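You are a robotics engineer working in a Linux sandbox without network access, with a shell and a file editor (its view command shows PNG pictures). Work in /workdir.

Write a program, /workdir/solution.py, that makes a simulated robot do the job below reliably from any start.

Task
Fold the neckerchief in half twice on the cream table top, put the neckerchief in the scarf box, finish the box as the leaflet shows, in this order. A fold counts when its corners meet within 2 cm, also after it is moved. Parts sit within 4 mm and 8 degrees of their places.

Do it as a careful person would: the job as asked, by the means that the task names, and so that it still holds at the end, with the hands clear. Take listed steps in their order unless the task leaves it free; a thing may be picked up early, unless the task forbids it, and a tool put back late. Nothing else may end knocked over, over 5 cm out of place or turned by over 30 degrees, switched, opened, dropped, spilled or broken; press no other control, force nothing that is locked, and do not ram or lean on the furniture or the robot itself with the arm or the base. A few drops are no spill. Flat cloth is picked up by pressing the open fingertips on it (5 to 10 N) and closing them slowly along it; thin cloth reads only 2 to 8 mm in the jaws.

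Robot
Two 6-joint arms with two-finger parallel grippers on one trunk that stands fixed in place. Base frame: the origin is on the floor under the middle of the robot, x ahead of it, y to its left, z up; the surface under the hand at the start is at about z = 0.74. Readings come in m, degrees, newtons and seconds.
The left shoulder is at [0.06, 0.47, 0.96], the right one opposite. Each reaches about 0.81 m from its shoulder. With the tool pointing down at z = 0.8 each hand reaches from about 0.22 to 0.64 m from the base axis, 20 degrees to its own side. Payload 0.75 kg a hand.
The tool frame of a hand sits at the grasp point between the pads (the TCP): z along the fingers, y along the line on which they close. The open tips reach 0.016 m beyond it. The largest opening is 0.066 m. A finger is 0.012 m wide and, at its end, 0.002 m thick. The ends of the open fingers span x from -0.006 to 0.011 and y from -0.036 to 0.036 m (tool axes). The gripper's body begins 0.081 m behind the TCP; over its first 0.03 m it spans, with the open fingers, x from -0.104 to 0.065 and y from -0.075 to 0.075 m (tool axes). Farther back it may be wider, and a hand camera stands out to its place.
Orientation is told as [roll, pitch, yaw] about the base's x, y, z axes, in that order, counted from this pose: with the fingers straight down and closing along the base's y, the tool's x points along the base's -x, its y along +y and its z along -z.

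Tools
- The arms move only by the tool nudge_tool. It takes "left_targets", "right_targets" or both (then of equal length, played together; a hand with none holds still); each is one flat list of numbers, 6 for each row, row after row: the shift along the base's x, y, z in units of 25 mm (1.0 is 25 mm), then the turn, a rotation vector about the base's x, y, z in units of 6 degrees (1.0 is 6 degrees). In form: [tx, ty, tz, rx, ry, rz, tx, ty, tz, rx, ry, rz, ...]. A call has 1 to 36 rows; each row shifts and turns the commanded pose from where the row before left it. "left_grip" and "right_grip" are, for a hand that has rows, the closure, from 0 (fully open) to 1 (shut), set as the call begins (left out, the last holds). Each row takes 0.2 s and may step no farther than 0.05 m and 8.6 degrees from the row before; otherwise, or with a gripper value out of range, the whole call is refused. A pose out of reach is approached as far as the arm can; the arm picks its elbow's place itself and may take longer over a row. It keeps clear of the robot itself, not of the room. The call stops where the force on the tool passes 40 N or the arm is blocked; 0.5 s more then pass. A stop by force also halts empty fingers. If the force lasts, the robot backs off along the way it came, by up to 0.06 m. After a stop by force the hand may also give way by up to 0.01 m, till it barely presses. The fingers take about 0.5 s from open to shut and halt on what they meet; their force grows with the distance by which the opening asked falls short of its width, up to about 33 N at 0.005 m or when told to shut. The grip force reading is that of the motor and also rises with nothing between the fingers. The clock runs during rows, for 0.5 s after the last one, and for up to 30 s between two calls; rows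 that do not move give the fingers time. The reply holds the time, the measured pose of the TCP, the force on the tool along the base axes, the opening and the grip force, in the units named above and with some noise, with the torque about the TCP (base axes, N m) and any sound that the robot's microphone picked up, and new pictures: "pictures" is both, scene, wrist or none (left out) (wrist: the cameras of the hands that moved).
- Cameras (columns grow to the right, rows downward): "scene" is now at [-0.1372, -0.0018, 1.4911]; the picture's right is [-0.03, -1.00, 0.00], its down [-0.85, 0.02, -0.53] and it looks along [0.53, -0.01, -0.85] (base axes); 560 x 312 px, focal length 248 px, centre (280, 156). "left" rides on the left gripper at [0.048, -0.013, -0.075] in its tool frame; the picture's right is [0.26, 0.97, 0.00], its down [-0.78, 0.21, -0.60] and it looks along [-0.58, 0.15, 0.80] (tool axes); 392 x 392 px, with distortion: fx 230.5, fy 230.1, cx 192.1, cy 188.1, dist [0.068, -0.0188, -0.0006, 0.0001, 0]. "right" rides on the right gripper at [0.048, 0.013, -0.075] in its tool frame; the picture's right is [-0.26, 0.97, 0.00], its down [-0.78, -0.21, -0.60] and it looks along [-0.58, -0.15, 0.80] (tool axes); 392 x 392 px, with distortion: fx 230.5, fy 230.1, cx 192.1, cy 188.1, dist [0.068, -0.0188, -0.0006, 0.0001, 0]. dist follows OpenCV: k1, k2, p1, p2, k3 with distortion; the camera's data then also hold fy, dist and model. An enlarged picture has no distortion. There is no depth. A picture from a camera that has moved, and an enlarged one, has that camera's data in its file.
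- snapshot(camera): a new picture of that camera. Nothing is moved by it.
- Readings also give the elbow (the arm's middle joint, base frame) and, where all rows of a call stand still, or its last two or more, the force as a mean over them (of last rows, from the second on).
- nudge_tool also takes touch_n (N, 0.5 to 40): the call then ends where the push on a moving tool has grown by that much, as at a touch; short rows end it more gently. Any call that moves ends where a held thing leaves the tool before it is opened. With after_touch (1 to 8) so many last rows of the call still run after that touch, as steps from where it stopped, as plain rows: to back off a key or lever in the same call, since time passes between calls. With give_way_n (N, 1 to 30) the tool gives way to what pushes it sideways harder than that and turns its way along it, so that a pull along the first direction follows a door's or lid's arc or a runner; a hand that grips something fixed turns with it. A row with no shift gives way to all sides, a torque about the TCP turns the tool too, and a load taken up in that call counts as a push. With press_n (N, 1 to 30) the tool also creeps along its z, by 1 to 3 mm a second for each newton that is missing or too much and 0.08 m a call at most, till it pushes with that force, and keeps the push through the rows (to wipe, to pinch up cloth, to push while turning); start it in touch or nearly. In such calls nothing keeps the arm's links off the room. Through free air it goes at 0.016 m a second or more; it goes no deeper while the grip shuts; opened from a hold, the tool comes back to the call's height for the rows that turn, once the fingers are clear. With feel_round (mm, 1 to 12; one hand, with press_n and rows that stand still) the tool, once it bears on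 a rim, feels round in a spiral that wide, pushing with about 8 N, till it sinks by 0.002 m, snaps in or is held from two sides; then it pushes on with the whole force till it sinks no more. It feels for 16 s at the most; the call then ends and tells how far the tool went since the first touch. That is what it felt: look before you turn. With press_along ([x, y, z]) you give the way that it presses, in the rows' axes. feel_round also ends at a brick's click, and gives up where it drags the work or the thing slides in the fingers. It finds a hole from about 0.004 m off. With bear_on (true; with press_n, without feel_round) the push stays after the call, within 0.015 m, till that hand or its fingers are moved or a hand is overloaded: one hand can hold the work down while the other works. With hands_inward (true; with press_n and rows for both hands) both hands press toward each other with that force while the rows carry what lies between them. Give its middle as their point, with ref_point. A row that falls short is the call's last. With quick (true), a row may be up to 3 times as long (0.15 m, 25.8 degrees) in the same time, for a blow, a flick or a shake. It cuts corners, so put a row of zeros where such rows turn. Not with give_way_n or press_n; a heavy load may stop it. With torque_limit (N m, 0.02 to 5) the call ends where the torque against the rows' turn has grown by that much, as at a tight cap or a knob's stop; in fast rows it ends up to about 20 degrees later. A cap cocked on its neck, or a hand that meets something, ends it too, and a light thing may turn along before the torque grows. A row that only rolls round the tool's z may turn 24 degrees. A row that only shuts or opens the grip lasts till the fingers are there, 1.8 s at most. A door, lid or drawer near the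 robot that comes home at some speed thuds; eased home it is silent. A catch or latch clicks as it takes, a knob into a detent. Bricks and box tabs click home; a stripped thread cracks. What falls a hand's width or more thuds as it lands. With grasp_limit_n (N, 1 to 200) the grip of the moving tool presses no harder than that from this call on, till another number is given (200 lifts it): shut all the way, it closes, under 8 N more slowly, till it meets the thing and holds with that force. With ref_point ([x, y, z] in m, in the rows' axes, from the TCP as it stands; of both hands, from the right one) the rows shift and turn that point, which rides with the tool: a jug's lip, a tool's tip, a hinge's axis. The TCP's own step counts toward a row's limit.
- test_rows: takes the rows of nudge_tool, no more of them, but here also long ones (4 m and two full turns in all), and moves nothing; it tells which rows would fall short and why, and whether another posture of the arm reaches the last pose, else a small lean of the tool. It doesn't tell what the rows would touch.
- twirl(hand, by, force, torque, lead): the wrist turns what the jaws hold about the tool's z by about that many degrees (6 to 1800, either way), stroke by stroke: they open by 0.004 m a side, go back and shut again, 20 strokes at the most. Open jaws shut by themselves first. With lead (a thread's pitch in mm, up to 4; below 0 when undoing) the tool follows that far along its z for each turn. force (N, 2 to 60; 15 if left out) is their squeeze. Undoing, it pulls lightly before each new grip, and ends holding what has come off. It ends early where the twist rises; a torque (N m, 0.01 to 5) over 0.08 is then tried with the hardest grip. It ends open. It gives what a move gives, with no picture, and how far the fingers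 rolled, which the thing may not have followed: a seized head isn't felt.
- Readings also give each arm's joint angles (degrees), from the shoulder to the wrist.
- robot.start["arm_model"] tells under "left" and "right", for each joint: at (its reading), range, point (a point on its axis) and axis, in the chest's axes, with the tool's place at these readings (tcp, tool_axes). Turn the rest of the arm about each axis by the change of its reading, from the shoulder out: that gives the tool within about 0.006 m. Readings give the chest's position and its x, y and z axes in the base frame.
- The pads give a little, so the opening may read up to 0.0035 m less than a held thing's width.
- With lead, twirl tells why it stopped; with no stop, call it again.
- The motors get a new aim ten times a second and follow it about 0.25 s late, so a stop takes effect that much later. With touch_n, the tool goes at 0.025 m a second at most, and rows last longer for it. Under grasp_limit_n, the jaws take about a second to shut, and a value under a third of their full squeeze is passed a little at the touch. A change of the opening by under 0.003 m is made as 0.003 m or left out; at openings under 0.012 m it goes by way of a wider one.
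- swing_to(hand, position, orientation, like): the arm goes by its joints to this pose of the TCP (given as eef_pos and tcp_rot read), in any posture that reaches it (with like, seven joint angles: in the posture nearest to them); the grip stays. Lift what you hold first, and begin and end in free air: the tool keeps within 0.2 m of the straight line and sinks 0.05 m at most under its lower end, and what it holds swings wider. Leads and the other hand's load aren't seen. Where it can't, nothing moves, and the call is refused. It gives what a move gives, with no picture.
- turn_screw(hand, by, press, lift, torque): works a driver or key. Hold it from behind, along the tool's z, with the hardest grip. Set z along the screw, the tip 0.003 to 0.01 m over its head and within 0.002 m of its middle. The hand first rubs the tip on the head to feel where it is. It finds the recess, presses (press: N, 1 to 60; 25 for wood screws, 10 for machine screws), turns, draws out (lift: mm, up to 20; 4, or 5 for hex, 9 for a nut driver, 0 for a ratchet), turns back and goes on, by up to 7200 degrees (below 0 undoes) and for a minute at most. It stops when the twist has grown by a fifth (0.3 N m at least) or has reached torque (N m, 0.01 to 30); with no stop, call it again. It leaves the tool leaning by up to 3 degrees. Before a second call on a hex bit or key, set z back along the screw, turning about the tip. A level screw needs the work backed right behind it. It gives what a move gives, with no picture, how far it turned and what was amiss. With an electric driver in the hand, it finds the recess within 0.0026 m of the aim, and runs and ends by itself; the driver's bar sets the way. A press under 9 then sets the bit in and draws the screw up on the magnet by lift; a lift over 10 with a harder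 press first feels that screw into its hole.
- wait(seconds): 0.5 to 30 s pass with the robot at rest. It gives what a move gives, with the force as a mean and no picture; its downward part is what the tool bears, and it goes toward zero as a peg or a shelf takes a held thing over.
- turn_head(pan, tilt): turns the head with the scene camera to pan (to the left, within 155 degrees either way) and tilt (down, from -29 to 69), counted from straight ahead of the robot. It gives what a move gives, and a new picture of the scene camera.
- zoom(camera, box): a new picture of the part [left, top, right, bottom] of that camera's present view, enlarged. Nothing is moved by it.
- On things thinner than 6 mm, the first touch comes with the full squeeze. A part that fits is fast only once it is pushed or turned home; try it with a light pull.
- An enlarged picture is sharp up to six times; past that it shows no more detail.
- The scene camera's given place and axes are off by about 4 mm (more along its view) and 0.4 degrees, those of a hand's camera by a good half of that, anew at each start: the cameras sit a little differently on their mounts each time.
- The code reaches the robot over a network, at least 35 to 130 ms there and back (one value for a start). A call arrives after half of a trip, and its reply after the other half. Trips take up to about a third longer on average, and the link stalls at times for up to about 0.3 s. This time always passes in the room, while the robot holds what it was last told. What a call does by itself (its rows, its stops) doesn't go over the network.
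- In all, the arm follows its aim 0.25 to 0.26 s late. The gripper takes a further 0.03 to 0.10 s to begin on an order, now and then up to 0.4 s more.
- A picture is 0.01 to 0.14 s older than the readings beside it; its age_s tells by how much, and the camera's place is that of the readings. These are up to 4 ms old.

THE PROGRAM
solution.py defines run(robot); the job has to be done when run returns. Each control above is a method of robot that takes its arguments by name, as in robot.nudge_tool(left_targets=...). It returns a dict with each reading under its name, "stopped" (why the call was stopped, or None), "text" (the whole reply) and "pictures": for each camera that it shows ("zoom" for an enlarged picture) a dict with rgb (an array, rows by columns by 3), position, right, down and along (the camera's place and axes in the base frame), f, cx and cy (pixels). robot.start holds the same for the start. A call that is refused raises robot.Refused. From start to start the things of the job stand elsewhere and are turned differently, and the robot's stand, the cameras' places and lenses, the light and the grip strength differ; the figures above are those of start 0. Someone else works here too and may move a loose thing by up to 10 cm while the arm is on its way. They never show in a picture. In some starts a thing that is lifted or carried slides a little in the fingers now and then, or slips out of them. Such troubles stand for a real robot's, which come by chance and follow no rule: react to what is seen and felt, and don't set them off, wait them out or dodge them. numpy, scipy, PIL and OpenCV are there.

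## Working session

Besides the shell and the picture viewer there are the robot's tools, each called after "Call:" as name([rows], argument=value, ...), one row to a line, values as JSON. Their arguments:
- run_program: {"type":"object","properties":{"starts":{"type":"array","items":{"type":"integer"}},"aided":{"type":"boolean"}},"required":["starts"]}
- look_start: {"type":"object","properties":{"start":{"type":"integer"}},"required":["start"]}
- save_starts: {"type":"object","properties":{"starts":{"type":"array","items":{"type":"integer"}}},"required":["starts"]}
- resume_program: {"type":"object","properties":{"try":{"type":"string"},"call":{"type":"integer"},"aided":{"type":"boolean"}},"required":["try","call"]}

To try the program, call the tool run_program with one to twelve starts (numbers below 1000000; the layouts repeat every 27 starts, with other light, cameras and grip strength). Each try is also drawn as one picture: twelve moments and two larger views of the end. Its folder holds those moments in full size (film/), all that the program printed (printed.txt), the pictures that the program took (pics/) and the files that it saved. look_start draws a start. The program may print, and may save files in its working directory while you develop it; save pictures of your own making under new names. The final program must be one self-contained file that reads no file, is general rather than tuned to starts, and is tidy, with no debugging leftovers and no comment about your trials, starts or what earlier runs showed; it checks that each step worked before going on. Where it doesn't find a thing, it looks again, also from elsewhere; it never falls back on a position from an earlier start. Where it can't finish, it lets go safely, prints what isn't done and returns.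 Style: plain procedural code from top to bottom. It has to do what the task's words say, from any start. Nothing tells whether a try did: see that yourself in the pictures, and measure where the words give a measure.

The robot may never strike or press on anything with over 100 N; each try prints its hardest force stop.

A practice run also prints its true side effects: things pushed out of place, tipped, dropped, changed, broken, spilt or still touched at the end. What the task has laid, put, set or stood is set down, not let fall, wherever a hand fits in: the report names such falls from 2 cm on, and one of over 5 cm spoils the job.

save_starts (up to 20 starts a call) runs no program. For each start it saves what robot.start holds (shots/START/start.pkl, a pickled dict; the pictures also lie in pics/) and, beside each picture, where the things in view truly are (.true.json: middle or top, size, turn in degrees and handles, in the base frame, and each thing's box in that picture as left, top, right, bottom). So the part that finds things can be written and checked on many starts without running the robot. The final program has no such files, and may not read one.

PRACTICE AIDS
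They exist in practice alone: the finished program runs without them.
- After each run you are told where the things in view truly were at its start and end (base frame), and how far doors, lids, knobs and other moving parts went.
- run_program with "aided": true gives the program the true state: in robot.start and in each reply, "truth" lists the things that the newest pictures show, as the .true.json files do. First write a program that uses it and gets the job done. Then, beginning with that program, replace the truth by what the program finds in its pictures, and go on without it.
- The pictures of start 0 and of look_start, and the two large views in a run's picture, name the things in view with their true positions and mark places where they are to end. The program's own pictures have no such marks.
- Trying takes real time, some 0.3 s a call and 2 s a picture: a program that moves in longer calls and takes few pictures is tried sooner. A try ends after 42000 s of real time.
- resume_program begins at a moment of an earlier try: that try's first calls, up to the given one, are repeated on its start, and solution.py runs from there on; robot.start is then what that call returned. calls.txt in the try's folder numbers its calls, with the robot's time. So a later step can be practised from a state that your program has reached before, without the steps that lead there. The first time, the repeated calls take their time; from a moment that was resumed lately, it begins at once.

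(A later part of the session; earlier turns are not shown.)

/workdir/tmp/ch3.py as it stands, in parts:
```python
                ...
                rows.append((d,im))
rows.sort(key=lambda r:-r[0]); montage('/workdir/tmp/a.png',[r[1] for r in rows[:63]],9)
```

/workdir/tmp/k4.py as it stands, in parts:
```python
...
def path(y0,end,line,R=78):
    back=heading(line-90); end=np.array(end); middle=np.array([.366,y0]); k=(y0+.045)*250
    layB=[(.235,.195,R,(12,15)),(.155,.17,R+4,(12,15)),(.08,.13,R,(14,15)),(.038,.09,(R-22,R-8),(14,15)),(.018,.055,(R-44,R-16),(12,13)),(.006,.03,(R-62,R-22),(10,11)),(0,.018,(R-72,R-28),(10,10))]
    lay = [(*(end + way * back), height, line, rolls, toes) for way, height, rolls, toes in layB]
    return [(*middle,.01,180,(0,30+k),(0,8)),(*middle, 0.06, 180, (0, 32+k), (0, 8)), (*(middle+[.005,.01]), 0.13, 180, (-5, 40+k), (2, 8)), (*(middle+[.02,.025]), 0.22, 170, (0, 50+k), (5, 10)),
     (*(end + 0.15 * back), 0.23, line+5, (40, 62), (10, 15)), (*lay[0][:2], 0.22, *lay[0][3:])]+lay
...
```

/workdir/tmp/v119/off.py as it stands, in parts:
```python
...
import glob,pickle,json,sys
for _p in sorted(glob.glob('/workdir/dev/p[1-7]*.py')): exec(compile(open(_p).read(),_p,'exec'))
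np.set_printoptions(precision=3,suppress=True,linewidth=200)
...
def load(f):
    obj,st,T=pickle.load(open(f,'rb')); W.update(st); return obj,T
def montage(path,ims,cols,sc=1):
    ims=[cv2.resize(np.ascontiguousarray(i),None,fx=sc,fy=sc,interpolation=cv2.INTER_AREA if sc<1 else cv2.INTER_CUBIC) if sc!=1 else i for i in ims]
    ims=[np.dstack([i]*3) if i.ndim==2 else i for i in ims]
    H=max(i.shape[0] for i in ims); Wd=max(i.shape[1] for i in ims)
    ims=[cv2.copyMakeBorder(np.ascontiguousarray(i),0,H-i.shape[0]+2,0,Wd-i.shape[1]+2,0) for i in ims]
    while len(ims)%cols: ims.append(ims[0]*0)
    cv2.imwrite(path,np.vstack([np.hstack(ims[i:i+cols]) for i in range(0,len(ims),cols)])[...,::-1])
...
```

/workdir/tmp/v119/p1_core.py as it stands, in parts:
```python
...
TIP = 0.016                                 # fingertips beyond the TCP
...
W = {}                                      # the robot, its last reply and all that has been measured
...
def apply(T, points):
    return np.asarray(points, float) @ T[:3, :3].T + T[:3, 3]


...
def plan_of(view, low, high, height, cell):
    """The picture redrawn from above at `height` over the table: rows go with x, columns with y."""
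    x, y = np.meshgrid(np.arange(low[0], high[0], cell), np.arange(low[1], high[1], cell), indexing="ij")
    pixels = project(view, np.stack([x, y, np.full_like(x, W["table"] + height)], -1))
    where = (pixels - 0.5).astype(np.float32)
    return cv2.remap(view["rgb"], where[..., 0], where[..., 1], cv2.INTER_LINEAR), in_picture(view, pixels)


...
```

```bash
cd /workdir; cat > tmp/seq.py <<'EOF'
import sys,glob,re,numpy as np
def cs(l): return np.array([float(x) for x in l.split('[')[1].split(']')[0].split()]).reshape(4,3)*1000-[0,0,740]
def face(c): return np.sign(np.cross(c[2]-c[0],c[3]-c[1])[2])
idx=[[] for _ in range(4)]
for r in sys.argv[1:]:
  for d in sorted(glob.glob('/workdir/runs/%s_start*'%r),key=lambda d:int(d.split('start')[1])):
    step=None; out=[[] for _ in range(4)]; head=[]
    for l in open(d+'/log.txt'):
        p=l.split()
        if len(p)<4: continue
        if p[2]=='STEP': step=p[3]
        if p[2]=='STATE' and p[3]!='MEET':
            c=cs(l); o=float(p[-1])
            if o>.75:
                far=np.argsort(-c[:,0])[:2]; flat=c; head.append('%-7s'%(step[7:9]+'+-'[int(face(c)<0)]))
                for k in range(4): out[k].append('%-7s'%('%s%d'%('F' if k in far else 'n',c[k,2])))
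            elif step=='first_fold':
                head.append('%-7s'%'F1')
                for k in range(4):
                    e=np.sort(np.linalg.norm(c-c[k],axis=1))[1]; out[k].append('%-7s'%('%d/%d'%(c[k,2],e) if k in far else '%d'%c[k,2]))
                    if k in far: idx[k].append((e>20,c[k,2]>10))
    if r=='119' or r=='118' and len(head)>5:
        print(d[-11:],''.join(head))
        for k in range(4): print('          %d'%k,''.join(out[k]))
for k in range(4): print(k,len(idx[k]),np.mean(idx[k],0),np.mean(np.max(idx[k],1)))
EOF
python3 tmp/seq.py 117 118 119
```

```text
118_start36 fr+    by+    by+    F1     fr+    by+    F1     fr+    F1     
          0 n1     F1     F1     1/13   F1     F2     2/7    F1     4/17   
          1 n1     n1     n2     1      n1     n3     1      n1     1      
          2 F1     n1     n2     4      n1     n8     1      n1     1      
          3 F18    F19    F15    21/30  F18    F12    15/24  F4     5/17   
118_start38 fr+    F1     fr+    by+    F1     fr+    by+    by+    F1     fr-    
          0 F17    15/11  n1     n1     1      n1     n1     n1     1      F1     
          1 n1     13     n1     n1     18     F1     F1     F1     1/50   n7     
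          2 n7     1      F8     F8     19/10  F8     F8     F4     6/13   n31    
          3 F2     4/17   F3     F2     7/17   n1     n1     n1     1      F24    
118_start39 fr+    by+    F1     fr+    F1     fr+    by+    F1     
          0 F1     F1     2/13   n1     5      n1     n1     2      
          1 n1     n1     1      n3     1      F1     F1     6/14   
          2 n1     n1     1      F1     2/14   F1     F1     2/6    
          3 F1     F1     7/16   F2     3/13   n1     n1     1      
118_start46 fr+    F1     fr+    F1     fr+    F1     by+    
          0 F1     6/29   F1     5/7    F1     11/12  F7     
          1 n1     7      F1     2/14   n1     9      n1     
          2 n2     1      n1     1      n1     2      n3     
          3 F2     3/17   n1     1      F14    16/20  F5     
118_start51 fr+    F1     fr+    F1     fr+    F1     
          0 n1     1      n1     1      n1     1      
          1 n1     1      F1     1/30   n1     1      
          2 F1     2/13   F1     5/15   F1     4/11   
          3 F5     7/16   n1     1      F5     10/14  
118_start53 fr+    F1     fr+    fr+    F1     fr+    F1     
          0 n1     5      n1     F1     12/17  F1     3/14   
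          1 n3     1      F12    F1     12/30  F14    14/25  
          2 F1     1/11   F1     n1     7      n1     3      
          3 F14    15/26  n5     n12    1      n7     1      
119_start27 fr+    F1     fr+    
          0 F2     4/15   F2     
          1 n2     1      F21    
          2 n1     1      n18    
          3 F1     3/18   n1     
119_start29 fr+    by+    by+    F1     fr+    F1     fr+    
          0 F5     F1     F1     2/10   n1     1      n1     
          1 n1     n1     n2     1      n3     1      n8     
          2 n1     n1     n2     1      F6     8/16   F6     
          3 F2     F1     F1     3/14   F2     4/13   F1     
119_start30 fr+    
          0 F1     
          1 n0     
          2 n2     
          3 F1     
119_start31 fr+    F1     
          0 n3     1      
          1 F3     5/14   
          2 F3     6/16   
          3 n1     1      
119_start32 fr+    by+    by+    fr-    
          0 F8     F8     F9     F1     
          1 F1     F1     F1     n1     
          2 n1     n2     n1     n1     
          3 n11    n11    n10    F1     
119_start33 fr-    F1     fr-    F1     fr+    by+    by+    F1     fr+    
          0 n1     1      F1     6/18   F1     F1     F1     1/21   n5     
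          1 F1     1/45   F1     3/11   n2     n3     n1     1      n1     
          2 F5     8/15   n3     1      n1     n1     n3     3      F1     
          3 n3     1      n1     6      F7     F14    F12    13/37  F1     
119_start34 fr-    F1     fr-    by-    F1     fr-    by-    by-    F1     fr-    
          0 n3     1      n1     n4     1      F6     F2     F2     3/10   F2     
          1 F3     6/11   n1     n3     1      n1     n10    n5     1      n7     
          2 F1     1/22   F1     F1     3/12   n1     n1     n1     2      n18    
          3 n9     1      F12    F9     11/36  F10    F9     F10    11/35  F10    
119_start35 fr+    by+    F1     fr-    by-    by-    fr-    F1     
          0 n1     n1     1      F1     F1     F1     n1     4      
          1 n1     n1     1      F22    F22    F22    F11    12/13  
          2 F3     F2     3/9    n1     n2     n1     F3     7/13   
          3 F13    F11    12/35  n1     n1     n0     n1     7      
119_start37 fr-    F1     fr+    by+    F1     
          0 F1     9/10   F3     F1     6/9    
          1 F6     8/16   n1     n1     11     
          2 n15    1      n18    n1     1      
          3 n2     1      F2     F2     7/15   
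119_start45 fr-    F1     fr-    by-    F1     
          0 n1     1      n6     n10    1      
          1 F1     6/16   n1     n1     1      
          2 F15    18/39  F9     F4     5/8    
          3 n21    1      F15    F1     5/12   
119_start48 fr+    F1     fr+    by+    F1     fr-    
          0 n1     1      F1     F1     6/9    n6     
          1 n1     1      n1     n1     1      n7     
          2 F7     10/17  n1     n4     1      F1     
          3 F12    15/32  F11    F12    14/27  F1     
119_start50 fr+    F1     
          0 F1     5/8    
          1 n1     1      
          2 n1     1      
          3 F5     8/18   
0 32 [0.0625  0.09375] 0.15625
1 24 [0.375 0.25 ] 0.4166666666666667
2 33 [0.06060606 0.12121212] 0.15151515151515152
3 41 [0.36585366 0.34146341] 0.43902439024390244
```

```bash
cd /workdir; cat > tmp/sp.py <<'EOF'
import sys,re; sys.path.insert(0,'/workdir/dev')
from off import *
ims=[]
for r in sys.argv[1:]:
  for d in sorted(glob.glob('/workdir/runs/%s_start*'%r),key=lambda d:int(d.split('start')[1])):
    L=open(d+'/log.txt').read().split('\n')
    for n,f in sorted((int(f.split('/')[-1].split('_')[0]),f) for f in glob.glob(d+'/[0-9]*_spine.pkl')):
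        w=float(re.findall(r'[\d.]+',[x for x in L if 'pinched' in x and int(x.split()[1][1:])>n][0])[-1])
        (v,xy,out),T=load(f); cell=.0004; h=np.array([.045,.055]); t=apply(v['tool'],[0,0,TIP]); xy=t[:2]+[.02,0]
        im=plan_of(v,xy-h,xy+h,.003,cell)[0][::-1,::-1].copy()
        def px(p): q=(p[:2]-xy+h)/cell; return (int(im.shape[1]-1-q[1]),int(im.shape[0]-1-q[0]))
        for s in(-1,0,1): cv2.line(im,px(apply(v['tool'],[-.006,s*.0225,TIP])),px(apply(v['tool'],[.011,s*.0225,TIP])),(0,255,255),1)
        cv2.putText(im,'%s %d w%.0f z%.0f'%(d.split('/')[-1].replace('start',''),n,w*1e4,(t[2]-W['table'])*1000),(2,im.shape[0]-4),0,.45,(0,0,255),1); ims.append(im)
montage('/workdir/tmp/a.png',ims,5)
EOF
python3 tmp/sp.py 119
```

```text
(no output)
```

View /workdir/tmp/a.png

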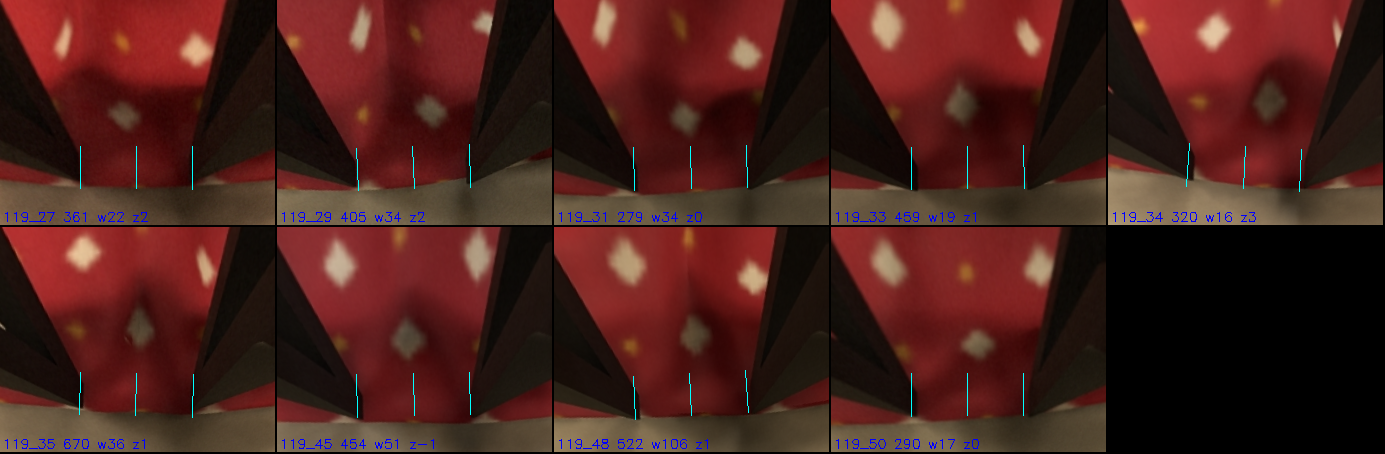

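```bash
cd /workdir; ls dev; wc -l dev/p*.py; cat dev/p7c_job.py
```

```text
arm.py
base0.py
build.py
ed.py
m_all.py
m_cal.py
m_g.py
m_look.py
m_t.py
m_u.py
m_x.py
m_y.py
mock.py
off.py
p1_core.py
p2_calib.py
p3_see.py
p4_gifts.py
p5_lid.py
p6_print.py
p7_cloth.py
p7b_fold.py
p7c_job.py
p8_dev.py
vis.py
x_util.py
   468 dev/p1_core.py
   219 dev/p2_calib.py
   175 dev/p3_see.py
   487 dev/p4_gifts.py
   171 dev/p5_lid.py
   199 dev/p6_print.py
   341 dev/p7_cloth.py
   351 dev/p7b_fold.py
   194 dev/p7c_job.py
    83 dev/p8_dev.py
  2688 total


# ---------------------------------------------------------------- the neckerchief, from the heap into the box

def edge_pair(corners):
    """Pinches (xy, yaw, lean) for both hands at the two ends of one edge, and the way in which the cloth lies from it;
    None if there are none."""
    ways, best = [way for sheet in corners for way in (sheet, flipped(sheet))], (20.0, None)
    for left, right in ((left, right) for left in ways for right in ways if left[0, 1] > right[0, 1]):
        way = unit(right[0] - left[0])
        if 0.3 < dist(left[0], right[0]) < 0.41 and left[2] @ right[2] > 0.5 and min(left[1] @ way, -right[1] @ way) > 0.8:
            spots, total = {}, 4 * (1 + way[1])
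            for hand, sheet in zip(HANDS, (left, right)):
                xy = on_sheet(sheet, CORNER_HOLD)
                cost, yaw, lean = pinch_choice(hand, xy, sheet[1], wrap(bearing(sheet[1]) - 90, 180))
                spots[hand], total = (xy, yaw, lean), total + cost
            best = min(best, (total, (spots, left[2])), key=lambda choice: choice[0])
    return best[1]


def spread_by_edge(plan, spots, inward):
    if pinch_pair(plan, spots):
        line = bearing(spots["left"][0] - spots["right"][0])
        yaws = {hand: 180 * round((yaw + 90 - line) / 180) for hand, (_, yaw, _) in spots.items()}
        note("edge pair", 0.33, line, yaws)
        half = hang_taut(yaws, 0.338)
        if half is not None:
            lay_flat(half, yaws, inward @ heading(line - 90) > 0)


def spread_from_heap(plan, attempt):
    """Each hand turns so that the edge between them runs straight. Which edge that is at the older hold shows in the length:
    a pinch gathers up some of the edge along which it closes."""
    holds = hang_by_two_corners(plan, attempt)
    if holds is None:
        return
    kept, last = holds

    def yaws(sense):
        return {hold["hand"]: hold["twist"] - SIDE[hold["hand"]] * 90 + 45 * way for hold, way in ((kept, sense), (last, last["sense"]))}
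    sense, longer = SIDE[kept["hand"]], 0.035 * last["across"]
    half = hang_taut(yaws(sense), 0.35 + longer)
    if half is not None and kept["sense"] * np.sign(0.324 + longer - 2 * half) != sense:
        sense = -sense
        half = hang_taut(yaws(sense), 0.35 + longer)
    note("SENSE", kept["hand"], sense * SIDE[kept["hand"]], last["sense"] * SIDE[last["hand"]], last["across"], yaws(sense))
    if half is not None:
        lay_flat(half, yaws(sense), True)


def cloth_astray():
    """Whether much of the cloth lies on the box or the lid, or away from the middle of the table."""
    cartons = np.vstack([carton_blocks(name) for name in SHAPES])
    return len(W["cloth"]) > 0 and np.mean([abs(xy[1] - cloth_middle()) > 0.3 or xy[0] > 0.7 or clearance([above(xy, 0.0)], cartons) < 0
                                            for xy in W["cloth"]]) > 0.3


def fetch_cloth(attempt):
    """Pinches the cloth where it lies, clear of the box's walls, and lifts it to the middle of the table."""
    middle, box = np.median(W["cloth"], axis=0), flat_frame(W["box"])
    hand = "right" if middle[1] < cloth_middle() else "left"
    in_box = np.abs(apply(np.linalg.inv(box), np.c_[W["cloth"], np.zeros(len(W["cloth"]))])[:, :2] - [-0.029, 0]).max(1) < 0.085
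    for k in np.argsort(np.linalg.norm(W["cloth"] - middle, axis=1))[attempt % 3:]:
        xy, way = W["cloth"][k], W["box"][2] + 45 * (attempt % 4 // 2) + 90 * (attempt % 2)
        cost, yaw, lean = (0, wrap(way, 180), 0) if in_box[k] and hand == "right" else pinch_choice(hand, xy, heading(way))
        if cost < 3:
            hover({hand: (xy, yaw, lean)})
            if pinch({hand: (xy, yaw, lean)}, 0.008):
                haul({hand: [(*xy, 0.25, yaw), (*(xy + unit(shoulder(hand)[:2] - xy) * 0.05), 0.42, yaw),
                             (0.36, cloth_middle() + SIDE[hand] * 0.1, 0.4, outward(hand, (0.36, 0)))]})
            return


def fold_point(plan, sheets, i):
    """Where the i-th line of nodes goes round the fold, and how much longer the print makes the half under it."""
    j = max(j for k, j in sheets if k == i and j < 3)
    inner = on_sheet(sheets[i, j], NODES[[i, j]])
    rest = cloth_ends(plan, inner, sheets[i, j][2])
    point = inner + unit(sheets[i, j][2]) * rest
    return point, CLOTH - NODES[j] - rest - dist(point, on_sheet(sheets[i, 0], (NODES[i], 0)))


def lower_stripe_shows(plan, corner, u, v):
    """Whether white shows outside the upper layer's stripe at a corner, which is then short or tucked in."""
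    uv, inner = patch((-0.015, 0.024), (-0.015, 0.024)), cv2.erode(cloth_outline(plan)[1], np.ones((5, 5)))
    return plan_sample(plan, plan["ink"] * inner, corner + uv[uv.min(1) < 0.008] @ [u, v]).max() > 0.55


def read_fold(plan, edges):
    """Of a cloth that is well folded once: the middles of its open edge and of its fold, and the way from the fold to
    that edge. Otherwise None."""
    needed = (0, 0), (3, 0), (6, 0), (3, 1)
    edge = next((edge for edge in edges if all(node in edge for node in needed) and edge[3, 0][2][0] < -0.9), None)
    if edge is None or not 0.45 < share_covered(plan) < 0.58:
        return None
    ends = [(i, on_sheet(edge[i, 0], (u, 0)), way * edge[i, 0][1], edge[i, 0][2]) for i, u, way in ((0, 0, 1), (6, CLOTH, -1))]
    for i, corner, u, v in ends:
        step, shear, longer = overhang(plan, corner, -v, u), overhang(plan, corner, -u, v), fold_point(plan, edge, i)[1]
        note("ONCE", np.array([step, shear, longer, lower_stripe_shows(plan, corner, u, v) / 1000]) * 1000)
        if lower_stripe_shows(plan, corner, u, v) or not (-0.008 < step < 0.013 and shear < 0.01 and -0.005 < longer < 0.026):
            return None
    for hand, (_, corner, u, v) in zip(HANDS, sorted(ends, key=lambda end: end[1][1])):
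        if edge_heights(hand, corner, v, u)[0] > 0.0085:    # a corner that curls up would tuck in, or stand off
            return None
    sheet = edge_middle(plan, edge)
    return on_sheet(sheet, (CLOTH / 2, 0)), fold_point(plan, edge, 3)[0], heading(bearing(sheet[1] * np.sign(sheet[1][1])) - 90)


def read_square(plan, sheets):
    """Of a cloth that is well folded twice: its sheets, told so that v runs toward the last fold. Otherwise None.

    The lowest corner is hidden. It is short of the others if the first fold stands up as a loop, which narrows the square.
    """
    if not all(node in sheets for node in ((0, 0), (0, 1), (1, 0), (1, 1))) or not 0.21 < share_covered(plan) < 0.31:
        return None
    turned = {(j, i): flipped(sheet) for (i, j), sheet in sheets.items()}
    sheets, turned = sorted((sheets, turned), key=lambda told: -np.linalg.det(told[1, 1][1:]))
    corner, u, v = sheets[0, 0]
    juts = overhang(plan, corner, -u, v), overhang(plan, corner, -v, u)
    longer = fold_point(plan, sheets, 1)[1], fold_point(plan, turned, 1)[1]
    note("TWICE", np.array([*juts, *longer]) * 1000, share_covered(plan))
    if not (corners_meet(juts) and juts[1] < 0.007 and -0.015 < longer[0] < 0.022 and -0.014 < longer[1] < 0.02):
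        if abs(wrap(bearing(-v) - 85)) < 15: edge_heights("right", corner, u, v)  # DEV
        return None
    curl, loop = edge_heights("right", corner, u, v)
    return sheets if corners_meet(juts, curl) and curl < 0.007 and loop < 0.022 else None


def box_square(plan, sheets, attempt):
    """Takes the square next to its closed corner, which stands a little off the table, and draws it into the box."""
    sheet = sheets.get((2, 2), sheets[1, 1])
    inner = on_sheet(sheet, (CLOTH / 2 - (0.031, 0.019, 0.049)[attempt % 3], 0.15))
    target = inner + unit(sheet[2]) * (cloth_ends(plan, inner, sheet[2]) - 0.014)
    box = locate_carton("box")[0]
    W["box"] = W["box"] if box is None else box
    if scoop(target, bearing(-sheet[2]) - 15):
        draw_into_box(bearing(on_sheet(sheet, (CLOTH / 4, CLOTH / 4)) - target))


def cloth_boxed():
    """Whether the cloth lies folded in its compartment."""
    inside = [clearance([above(xy, 0.0)], carton_blocks("box")) < 0 for xy in W["cloth"]]
    square = square_in_box() if np.sum(inside) > 0.6 * len(inside) else None
    if square is None:
        return False
    meet("BOXED")
    shift, turned = square
    return CLOTH / 4 * abs(heading(turned)).sum() + abs(shift @ flat_frame(W["box"])[:2, :2]).max() < COMPARTMENT_HALF + 0.035


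def next_step(attempt, done):
    """Looks at the cloth and gives what comes next for it: a function and its arguments. `done` lists the earlier steps."""
    def fresh(step, times=2):
        return done[-times:] != [step] * times
    if cloth_astray():
        return fetch_cloth, attempt
    plan = see_cloth()
    corners = [sheet for sheet, _ in find_corners(plan, 0.4)]
    edges = by_edges(flat_part(plan, corners))
    note("NODES", len(corners), len(edges[0]))
    true_state(plan)  # DEV
    square = read_square(plan, edges[0]) if fresh(box_square, 4) else None
    if square is not None:
        return box_square, plan, square, done.count(box_square)
    fold = read_fold(plan, edges) if fresh(second_fold) else None
    if fold is not None:
        return second_fold, plan, *fold
    spots = middle_spots(plan, edges) if fresh(first_fold) and len(edges[0]) >= 35 and far_corners_open(plan, edges) else None
    if spots is not None:
        return first_fold, plan, spots
    pair = edge_pair(corners) if fresh(spread_by_edge) and share_covered(plan) > 0.62 else None
    if pair is not None:
        return spread_by_edge, plan, *pair
    return spread_from_heap, plan, [step is spread_from_heap for step in [None, *done][::-1]].index(False)


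def fold_into_box():
    done = []
    for attempt in range(40):
        try:
            clear_the_table()
            mark("look")
            if cloth_boxed():
                return
            step, *arguments = next_step(attempt, done)
            if W["reply"]["time_s"] > OPT["until"] or len(done) >= OPT["steps"]: break  # DEV
            done.append(step)
            note("STEP", step.__name__)
            step(*arguments)
        except (Trouble, W["robot"].Refused) as trouble:
            note("TROUBLE", trouble, where())
            unload()
        put_down()
    raise Trouble("the neckerchief is not folded and in the box")
```

```bash
cd /workdir; cat dev/p7b_fold.py
```

```text
# ---------------------------------------------------------------- folding

MIDDLE_HOLD = np.array([CLOTH / 2, 0.014])
MIDDLE_PATCHES = [patch((CLOTH / 2 - half, CLOTH / 2 + half), (0.006, depth)) for half, depth in ((0.06, 0.15), (0.09, 0.18), (0.045, 0.21))]


def ahead():
    """How much farther off than usual the table begins."""
    return max(W["near"] - 0.222, 0.0)


def edge_middle(plan, edge):
    """The sheet at the middle of an edge, set along it by the dots and by the stripe's length from the corners."""
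    sheet, stripe = edge[3, 0], 0.0172
    middle = on_sheet(sheet, (CLOTH / 2, stripe))
    fits = [fit_print(plan, sheet, uv) for uv in MIDDLE_PATCHES]
    shifts = [0.0] + [(on_sheet(fit, (CLOTH / 2, stripe)) - middle) @ sheet[1] for fit, miss in fits if miss < 0.15]
    for first, way in ((0, 1), (6, -1)):
        if all((i, 0) in edge for i in range(first, 3, way)):
            points = [on_sheet(edge[i, 0], (NODES[i] - way * (NODES[0] - stripe) * (i == first), stripe)) for i in range(first, 3 + way, way)]
            shifts.append(way * (CLOTH / 2 - stripe - sum(map(dist, points, points[1:]))))
    note("middle", np.array(shifts) * 1000)
    return np.vstack([sheet[0] + np.median(shifts) * sheet[1], sheet[1:]])


def pinch_pair(plan, spots):
    """Both hands pinch their spots (xy, yaw, lean), after a close look."""
    hover(spots)
    seen = {hand: close_look(hand, plan, spot[0]) for hand, spot in spots.items()}
    return all(xy is not None for xy in seen.values()) and pinch({hand: (seen[hand], *spots[hand][1:]) for hand in spots})


def far_corners_open(plan, edges):
    """Whether the red hem runs unbroken round both far corners. One that is tucked under stays so through all the folding."""
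    uv = np.moveaxis(np.mgrid[-0.02:0.056:0.0005, -0.02:0.056:0.0005], 0, -1)
    for sheet in sorted((edge[min(edge, key=sum)] for edge in edges), key=lambda sheet: -sheet[0, 0])[:2]:
        red = plan_sample(plan, plan["red"], on_sheet(sheet, uv)) > 0.5
        parts = cv2.connectedComponents(cv2.erode(red.astype(np.uint8), cv2.getStructuringElement(cv2.MORPH_ELLIPSE, (5, 5))))[1]
        if not np.intersect1d(parts[-1, :72], parts[:72, -1]).any():
            note("TUCKED", sheet[0])
            return False
    return True


def middle_spots(plan, edges):
    """Pinches (xy, yaw, lean) for both hands at the middles of two opposite edges; None if there are none."""
    choices = []
    for pair in zip(edges, edges[2:] + edges[:2]):
        if all((3, 0) in edge for edge in pair) and pair[0][3, 0][2] @ heading(-90) > 0.6:
            sheets = {hand: edge_middle(plan, edge) for hand, edge in zip(HANDS, pair)}
            spots, total = {}, 0
            for hand, sheet in sheets.items():
                xy = on_sheet(sheet, MIDDLE_HOLD)
                cost, yaw, lean = pinch_choice(hand, xy, sheet[1], bearing(sheet[2]))
                spots[hand], total = (xy, yaw, lean), total + cost
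            choices.append((total, spots))
    cost, spots = min(choices, key=lambda choice: choice[0], default=(np.inf, None))
    return spots if cost < 4 else None


def bar_poses(grips, x, y, height, line, rolls, toes=(0, 0)):
    """The hands' poses at the ends of a fold that runs from the right hand to the left one in the direction `line`.

    grips: each hand's distance from the fold's middle and its yaw from `line`.
    rolls: the hands' turns about the fold; toes: their leans toward its middle.
    """
    poses = {}
    for hand, roll, toe in zip(HANDS, np.broadcast_to(rolls, 2), toes):
        half, yaw = grips[hand]
        point = above(np.array([x, y]) + SIDE[hand] * half * heading(line), height)
        R = turn(np.append(-np.radians(roll) * heading(line), 0)) @ tool_pose(point, line + yaw, -SIDE[hand] * toe, line)[:3, :3]
        poses[hand] = frame(point - TIP * R[:, 2], R)
    return poses


def fold_pose(xy, height, line, roll, toe):
    """The right hand's pose on a fold that it holds alone."""
    return bar_poses(dict.fromkeys(HANDS, (0.0, 180)), *xy, height, line, roll, (0, toe))["right"]


def carry_bar(grips, path, step=0.03, **options):
    """Takes the fold through (x, y, height, line, rolls, toes); tells whether it has got there and is still held."""
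    poses = [bar_poses(grips, *point) for point in path]
    glide({hand: [both[hand] for both in poses] for hand in HANDS}, step, **options)
    note("bar", [((pose(hand) - poses[-1][hand])[:3, 3] * 1000).round() for hand in HANDS], [opening(hand) for hand in HANDS])
    return holds_cloth(*HANDS) and all(gap(pose(hand), poses[-1][hand])[0] < 0.04 for hand in HANDS)


def lay_bar(grips, path, tag):
    """Lets the cloth hang still at the path's first point, then lays it down briskly, so that its hems do not tuck under."""
    if not carry_bar(grips, path[:1], rest=8):
        return False
    oc("hang" + tag)
    mark("hang" + tag)
    return carry_bar(grips, path[1:], 0.145, swivel=22.0, quick=True, rest=1)


def leave_fold(*hands):
    still(hands, 3, dict.fromkeys(hands, 0.02))
    glide({hand: [shifted(pose(hand), -0.03 * pose(hand)[:3, 2]), shifted(pose(hand), -0.05 * pose(hand)[:3, 2] + 0.04 * UP)]
           for hand in hands}, step=0.012)


FIRST_LAY = [(0.59, 0.185, 95), (0.51, 0.165, 100), (0.435, 0.13, 95), (0.393, 0.09, 78), (0.373, 0.055, 60), (0.361, 0.03, 46),
             (0.355, 0.016, 36)]


def first_fold(plan, spots):
    """Lifts the cloth by the middles of two edges, so that it hangs double, and lays it down toward the robot."""
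    if not pinch_pair(plan, spots):
        return False
    left, right = (spots[hand][0] for hand in HANDS)
    middle, line = (left + right) / 2, wrap(bearing(left - right) - 90) + 90
    grips = {hand: (0.182, 180 * round((yaw - line) / 180)) for hand, (_, yaw, _) in spots.items()}
    low, high = free_lane(0.23)
    out, y = ahead(), max(np.clip(high, -0.075, -0.045), low - 0.025)
    lay = [(x + out, y, height, 90, roll, (-5, -5)) for x, height, roll in FIRST_LAY]
    if not carry_bar(grips, [(*middle, 0.12, line, 0), (*middle, 0.24, line, 10), (0.48 + out, y, 0.25, 90, 24), (0.55 + out, y, 0.24, 90, 70), lay[0]]):
        return False
    if not lay_bar(grips, lay, "A"):
        return False
    carry_bar(grips, [(0.32 + out, y, 0.014, 90, 18), (0.262 + out, y, 0.014, 90, 0)], 0.015)
    meet("laidA")
    leave_fold(*HANDS)
    return True


def cloth_ends(plan, start, way):
    """How far the cloth goes on from a point in this way."""
    steps = np.arange(0, 0.25, 0.001)
    inside = plan_sample(plan, cloth_outline(plan)[1], start + steps[:, None] * unit(way))
    return float(steps[np.argmax(np.r_[inside[:-1], 0] < 0.5)])


def lower_edge(hand, xy, way):
    """How far from xy the cloth ends in this way, between the hand's fingers."""
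    plan, steps = cloth_plan(hand_view(hand), xy - 0.06, xy + 0.06, cell=0.001), np.arange(-0.02, 0.03, 0.0005)
    points = xy + steps[:, None, None] * way + np.linspace(-0.018, 0.018, 37)[:, None] * [-way[1], way[0]]
    return float(steps[plan_sample(plan, plan["red"], points).mean(1) > 0.5].max(initial=steps[0]))


def pinch_step(plan, rim, out):
    """The right hand pinches both layers at their open edge. On two free layers it would take only the upper one.

    So the leaning tips stand on the strip by which the lower layer juts out, and its ridge lifts the upper one into the pads.
    """
    yaw, aim = bearing(out), 0.008
    lean = next((lean for lean in (30, 34, 38) if reaches("right", tool_pose(above(rim + out * 0.02, 0.0), yaw, lean))), 42)
    hover({"right": (rim, yaw, lean)})
    xy = close_look("right", plan, rim)
    if xy is None:
        return False
    for _ in range(3):
        press_on({"right": (xy + aim * out, yaw, lean)}, 0.005)
        tip, seen = apply(pose("right"), [0.0095, 0, TIP])[:2], close_look("right", plan, rim, 0.05)
        xy = xy if seen is None else xy + out * ((seen - xy) @ out)
        beyond, room = (tip - xy) @ out, lower_edge("right", tip, out)
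        dump("step", (hand_view("right"), xy, out))
        note("step", (beyond + room) * 1000, np.array([beyond, room]) * 1000)
        if room > -0.0007 and -0.003 < beyond < 0.006:
            gather(["right"])
            dump("drawn", see_cloth()["view"]); meet("drawn")  # DEV
            return holds_cloth("right")
        aim += np.clip(min(0.001 - beyond, room - 0.0015), -0.005, 0.005)
    return False


SECOND_LAY = [(0.605, 0.212, 76), (0.49, 0.172, 70), (0.39, 0.077, 52), (0.34, 0.032, 38), (0.32, 0.018, 30)]
TRAIL = 0.14                                # the square swings round behind a hand like a trailer of this length


def second_fold(plan, rim, spine, out):
    """Lifts the doubled cloth by the middles of its open edge and of its fold, and lays it down again."""
    if not pinch_step(plan, rim, out):
        return False
    yaw, aside = bearing(out), 41 + 250 * rim[1]
    glide({"right": [fold_pose(tips("right")[:2], 0.016, yaw + 180, aside, 8)]}, step=0.01, rest=1)
    xy = spine + out * ((tips("right")[:2] - spine) @ out - (CLOTH / 2 - 0.012))
    lean = next((lean for lean in (0, 4) if reaches("left", tool_pose(above(xy, 0.0), yaw, lean))), 8)
    hover({"left": (xy, yaw, lean)}, 0.1)
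    dump("close_left", (hand_view("left"), plan["view"], xy))
    note("spine", lower_edge("left", xy, -out) * 1000)
    xy -= out * np.clip(lower_edge("left", xy, -out) - 0.009, -0.012, 0.008)     # fingers that reach over the fold take both layers
    press_on({"left": (xy - 0.003 * heading(outward("left", xy)), yaw, lean)}, 0.002)     # pressing, the arm creeps outward
    dump("spine", (hand_view("left"), xy, out))
    length = dist(tips("left")[:2], tips("right")[:2])
    gather(["left"])
    note("length", length)
    mark("heldB")
    grips = dict.fromkeys(HANDS, (length / 2, 180))
    if holds_cloth(*HANDS) and turn_bar(grips, aside) and lay_bar(grips, second_lay(), "B"):
        meet("laidB")
        mark("laidB")
        leave_square()


def second_lay():
    y = min(max(free_lane(0.305)[0], 0.0), free_lane(0.135)[1])
    return [(x + ahead(), y, height, 93, roll, (12, 12)) for x, height, roll in SECOND_LAY]


def turn_bar(grips, aside):
    """Lifts a fold that runs away from the robot and turns it crosswise. The right wrist can follow only if it is bent over."""
    middle = (tips("left") + tips("right"))[:2] / 2
    lift(HANDS, 0.04)
    if not carry_bar(grips, [(*(middle + [0.005, 0.01]), 0.13, 180, (-5, aside + 10), (4, 8)),
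                             (*(middle + [0.02, 0.025]), 0.22, 170, (0, aside + 15), (5, 10)), (0.42, 0.0, 0.24, 140, (40, 60), (14, 10))]):
        return False
    cross_wrist("right", -16)
    x, y, _, *grip = second_lay()[0]
    return carry_bar(grips, [(0.48, y / 2, 0.245, 100, 68, (14, 8)), (x, y, 0.235, *grip)])


def leave_square():
    """Lets go of the square. The left hand first draws it round by its closed corner, till the last fold faces the box."""
    leave_fold("right")
    park("right")
    meet("right off")
    xy, trailing, path = tips("left")[:2], -42.0, []
    twist = yaw_of("left") - trailing
    glide({"left": [tool_pose(above(xy, 0.02), trailing + twist)]}, swivel=3.5)
    while trailing < 53:
        xy = xy - 0.012 * heading(trailing + 78)
        trailing += np.degrees(0.012 / TRAIL)
        path.append((*xy, 0.02, trailing + twist))
    haul({"left": path})
    leave_fold("left")


SCOOP_SPAN = 0.036


def scoop_pose(xy, way, lean):
    """The pose in which the lower fingertip stands on the table at xy and points this way."""
    T = tool_pose(above(xy, 0.0), way - 90, lean, way)
    return shifted(T, (SCOOP_SPAN / 2 + 0.002) * T[:3, 1] * np.sign(T[2, 1]) + 0.002 * UP)


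def scoop(target, inward):
    """The right hand slides one finger under the cloth as far as `target`, about in the direction `inward`, and shuts."""
    blocks = blocks_but("cloth")
    for lean, way in ((lean, inward + by) for lean in (45, 40, 35, 30) for by in (0, -10, 10, -20, 20, -30, 30)):
        over = tool_pose(above(target - 0.02 * heading(way), 0.1), way - 90, 20, way)
        start, end = scoop_pose(target - 0.044 * heading(way), way, lean), scoop_pose(target, way, lean)
        if (way - outward("right", target) > 22 and clearance(gripper_points(start, SCOOP_SPAN), blocks) > 0.011
                and reaches("right", over) and reaches("right", over, shifted(start, UP * 0.06), start, end, margin=-0.1)):
            break
    else:
        raise Trouble("the folded neckerchief cannot be reached")
    swing({"right": over}, grips={"right": SCOOP_SPAN})
    come_down({"right": start}, SCOOP_SPAN)
    still(["right"], 6, press_n=3, press_along=[0, 0, -1])
    note("scoop", target, inward, way, lean, (pose("right") - start)[:3, 3] * 1000)
    peek("scoop", ["right"])
    step = np.r_[(end - pose("right"))[:2, 3] / 16, 0, 0, 0, 0]
    nudge({"right": [step] * 16 + [np.zeros(6)] * 2}, press_n=3, press_along=[0, 0, -1])
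    note("slid", (pose("right") - end)[:3, 3] * 1000)
    peek("slid", ["right"])
    still(["right"], 10, {"right": 0}, press_n=3, press_along=[0, 0, -1], grasp_limit_n=8)
    note("scooped", opening("right"))
    lift(["right"], 0.02)
    note("raised", opening("right"))
    return holds_cloth("right")


BOX_WAY = [(0.04, 0.1), (0.04, -0.045), (-0.088, -0.072)]       # this and the next are in the box's frame
COMPARTMENT, COMPARTMENT_HALF, BOX_FLOOR = np.array([-0.029, 0.0]), 0.123, 0.004


def overhang(plan, corner, way, across):
    """How far lower layers jut out in this way at a corner of the upper one."""
    outline = plan["low"] + cloth_outline(plan)[0] * plan["cell"] - corner
    outline = outline[(abs(outline @ unit(across)) < 0.03) & (outline @ unit(way) > -0.03)]
    return float(np.percentile(outline @ unit(way), 90)) if len(outline) else np.inf


def edge_heights(hand, corner, along, inward):
    """How high the cloth stands at an open corner, and at the fold in which the edge that runs `along` from it ends.

    The hand's camera looks across the cloth from low down, so that it has that edge against the table.
    """
    way, xy = bearing(-inward) - 7 * SIDE[hand], corner + 0.09 * unit(along) + 0.17 * unit(inward)
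    swing({hand: tool_pose(above(xy, 0.12), way, 30)}, grips={hand: JAWS})
    glide({hand: [tool_pose(above(xy, 0.072), way, 55)]}, swivel=3.0, rest=2, pictures="wrist")
    view, steps, heights = hand_view(hand), np.arange(-0.01, 0.21, 0.002), np.arange(0, 0.06, 0.0005)
    points = np.array([above(corner + step * unit(along), -0.01) for step in steps])[:, None] + heights[:, None] * UP
    tops = (heights * (sample(cloth_red(view).astype(np.float32), project(view, points)) > 0.5)).max(1)
    base = np.percentile(tops[(steps > 0.04) & (steps < 0.12)], 25)
    dump("low", (view, corner, along, inward))
    note("LOW", np.array([tops[steps < 0.025].max() - base, tops[steps > 0.12].max() - base, base - 0.01]) * 1000)
    park(hand)
    return tops[steps < 0.025].max() - base, tops[steps > 0.12].max() - base


def corners_meet(juts, curl=0.0):
    """Whether the corners are close enough, when lower layers jut out so far and the upper corner stands so high."""
    return np.linalg.norm(np.r_[np.maximum(np.add(juts, 0.005), 0), 0.7 * curl]) < 0.0165


def share_covered(plan):
    return cloth_outline(plan)[1].sum() * (plan["cell"] / CLOTH) ** 2


def square_in_box():
    """Of a cloth that lies well folded at the box: the shift that would centre it, and its turn from the walls. Otherwise None."""
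    view = look_at(carton_corners("box", W["box"]), 0.02)
    plan = cloth_plan(view, W["box"][:2] - [0.2, 0.2], W["box"][:2] + [0.16, 0.22], BOX_FLOOR + 0.003)
    dump("boxed", view)
    sheets = flat_part(plan, [sheet for sheet, _ in find_corners(plan, 0.5)])
    if (0, 0) not in sheets or len(sheets) < 3 or share_covered(plan) > 0.32:
        return None
    corner, u, v = sheets[0, 0]
    juts = overhang(plan, corner, -u, v), overhang(plan, corner, -v, u)
    sheet = sheets.get((1, 1), sheets[0, 0])
    shift = apply(flat_frame(W["box"]), [*COMPARTMENT, 0])[:2] - on_sheet(sheet, (CLOTH / 4, CLOTH / 4))
    turned = wrap(bearing(sheet[1] + sheet[2]) - 45 - W["box"][2], 90)
    note("IN BOX", np.array(juts) * 1000, len(sheets), share_covered(plan), shift * 1000, turned)
    return (shift, turned) if corners_meet(juts) else None


def draw_into_box(trailing):
    """The right hand draws the square, whose middle lies in the direction `trailing` from it, over the box's wall.

    It never pushes the cloth, and the last stretch, across the compartment, turns the square in line with the walls.
    """
    box, xy = flat_frame(W["box"]), tips("right")[:2]
    twist, path = yaw_of("right") - trailing, []
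    goals = apply(box, np.c_[BOX_WAY, np.zeros(len(BOX_WAY))])[:, :2]
    for goal in goals:
        while dist(xy, goal) > 0.008 and len(path) < 120:
            turned = np.clip(wrap(bearing(xy - goal) - trailing), -75, 75)
            xy = xy - 0.01 * heading(trailing + turned)
            trailing += np.degrees(0.01 / TRAIL * np.sin(np.radians(turned)))
            to_wall = apply(np.linalg.inv(box), [*xy, 0])[1] - SHAPES["box"][0][1]
            height = min(np.interp(to_wall, (0.03, 0.13), (0.075, 0.03)), np.interp(dist(xy, goals[-1]), (0, 0.15), (0.028, 0.075)))
            yaw = np.clip(trailing + twist, *outward("right", xy) + np.array([-155, 155]))
            path.append((*xy, height, yaw))
    path = leaning_poses("right", path[1::2] + path[-1:])
    note("draw", len(path), trailing)
    for part in (path[:1], path[1:]):
        glide({"right": part}, step=0.021, rest=1)
        if not holds_cloth("right") or gap(pose("right"), part[-1])[0] > 0.03:
            return
    square = square_in_box()
    shift = 0.01 * unit(goals[-1] - goals[-2]) if square is None else square[0]
    xy = np.clip(apply(np.linalg.inv(box), [*(tips("right")[:2] + shift), 0])[:2], (-0.115, -0.098), (0.0, 0.0))
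    glide({"right": [tool_pose(above(apply(box, [*xy, 0]), 0.022), yaw)]}, step=0.01, rest=1)
    still(["right"], 3, {"right": 0.02})
    lift(["right"], 0.08)
```

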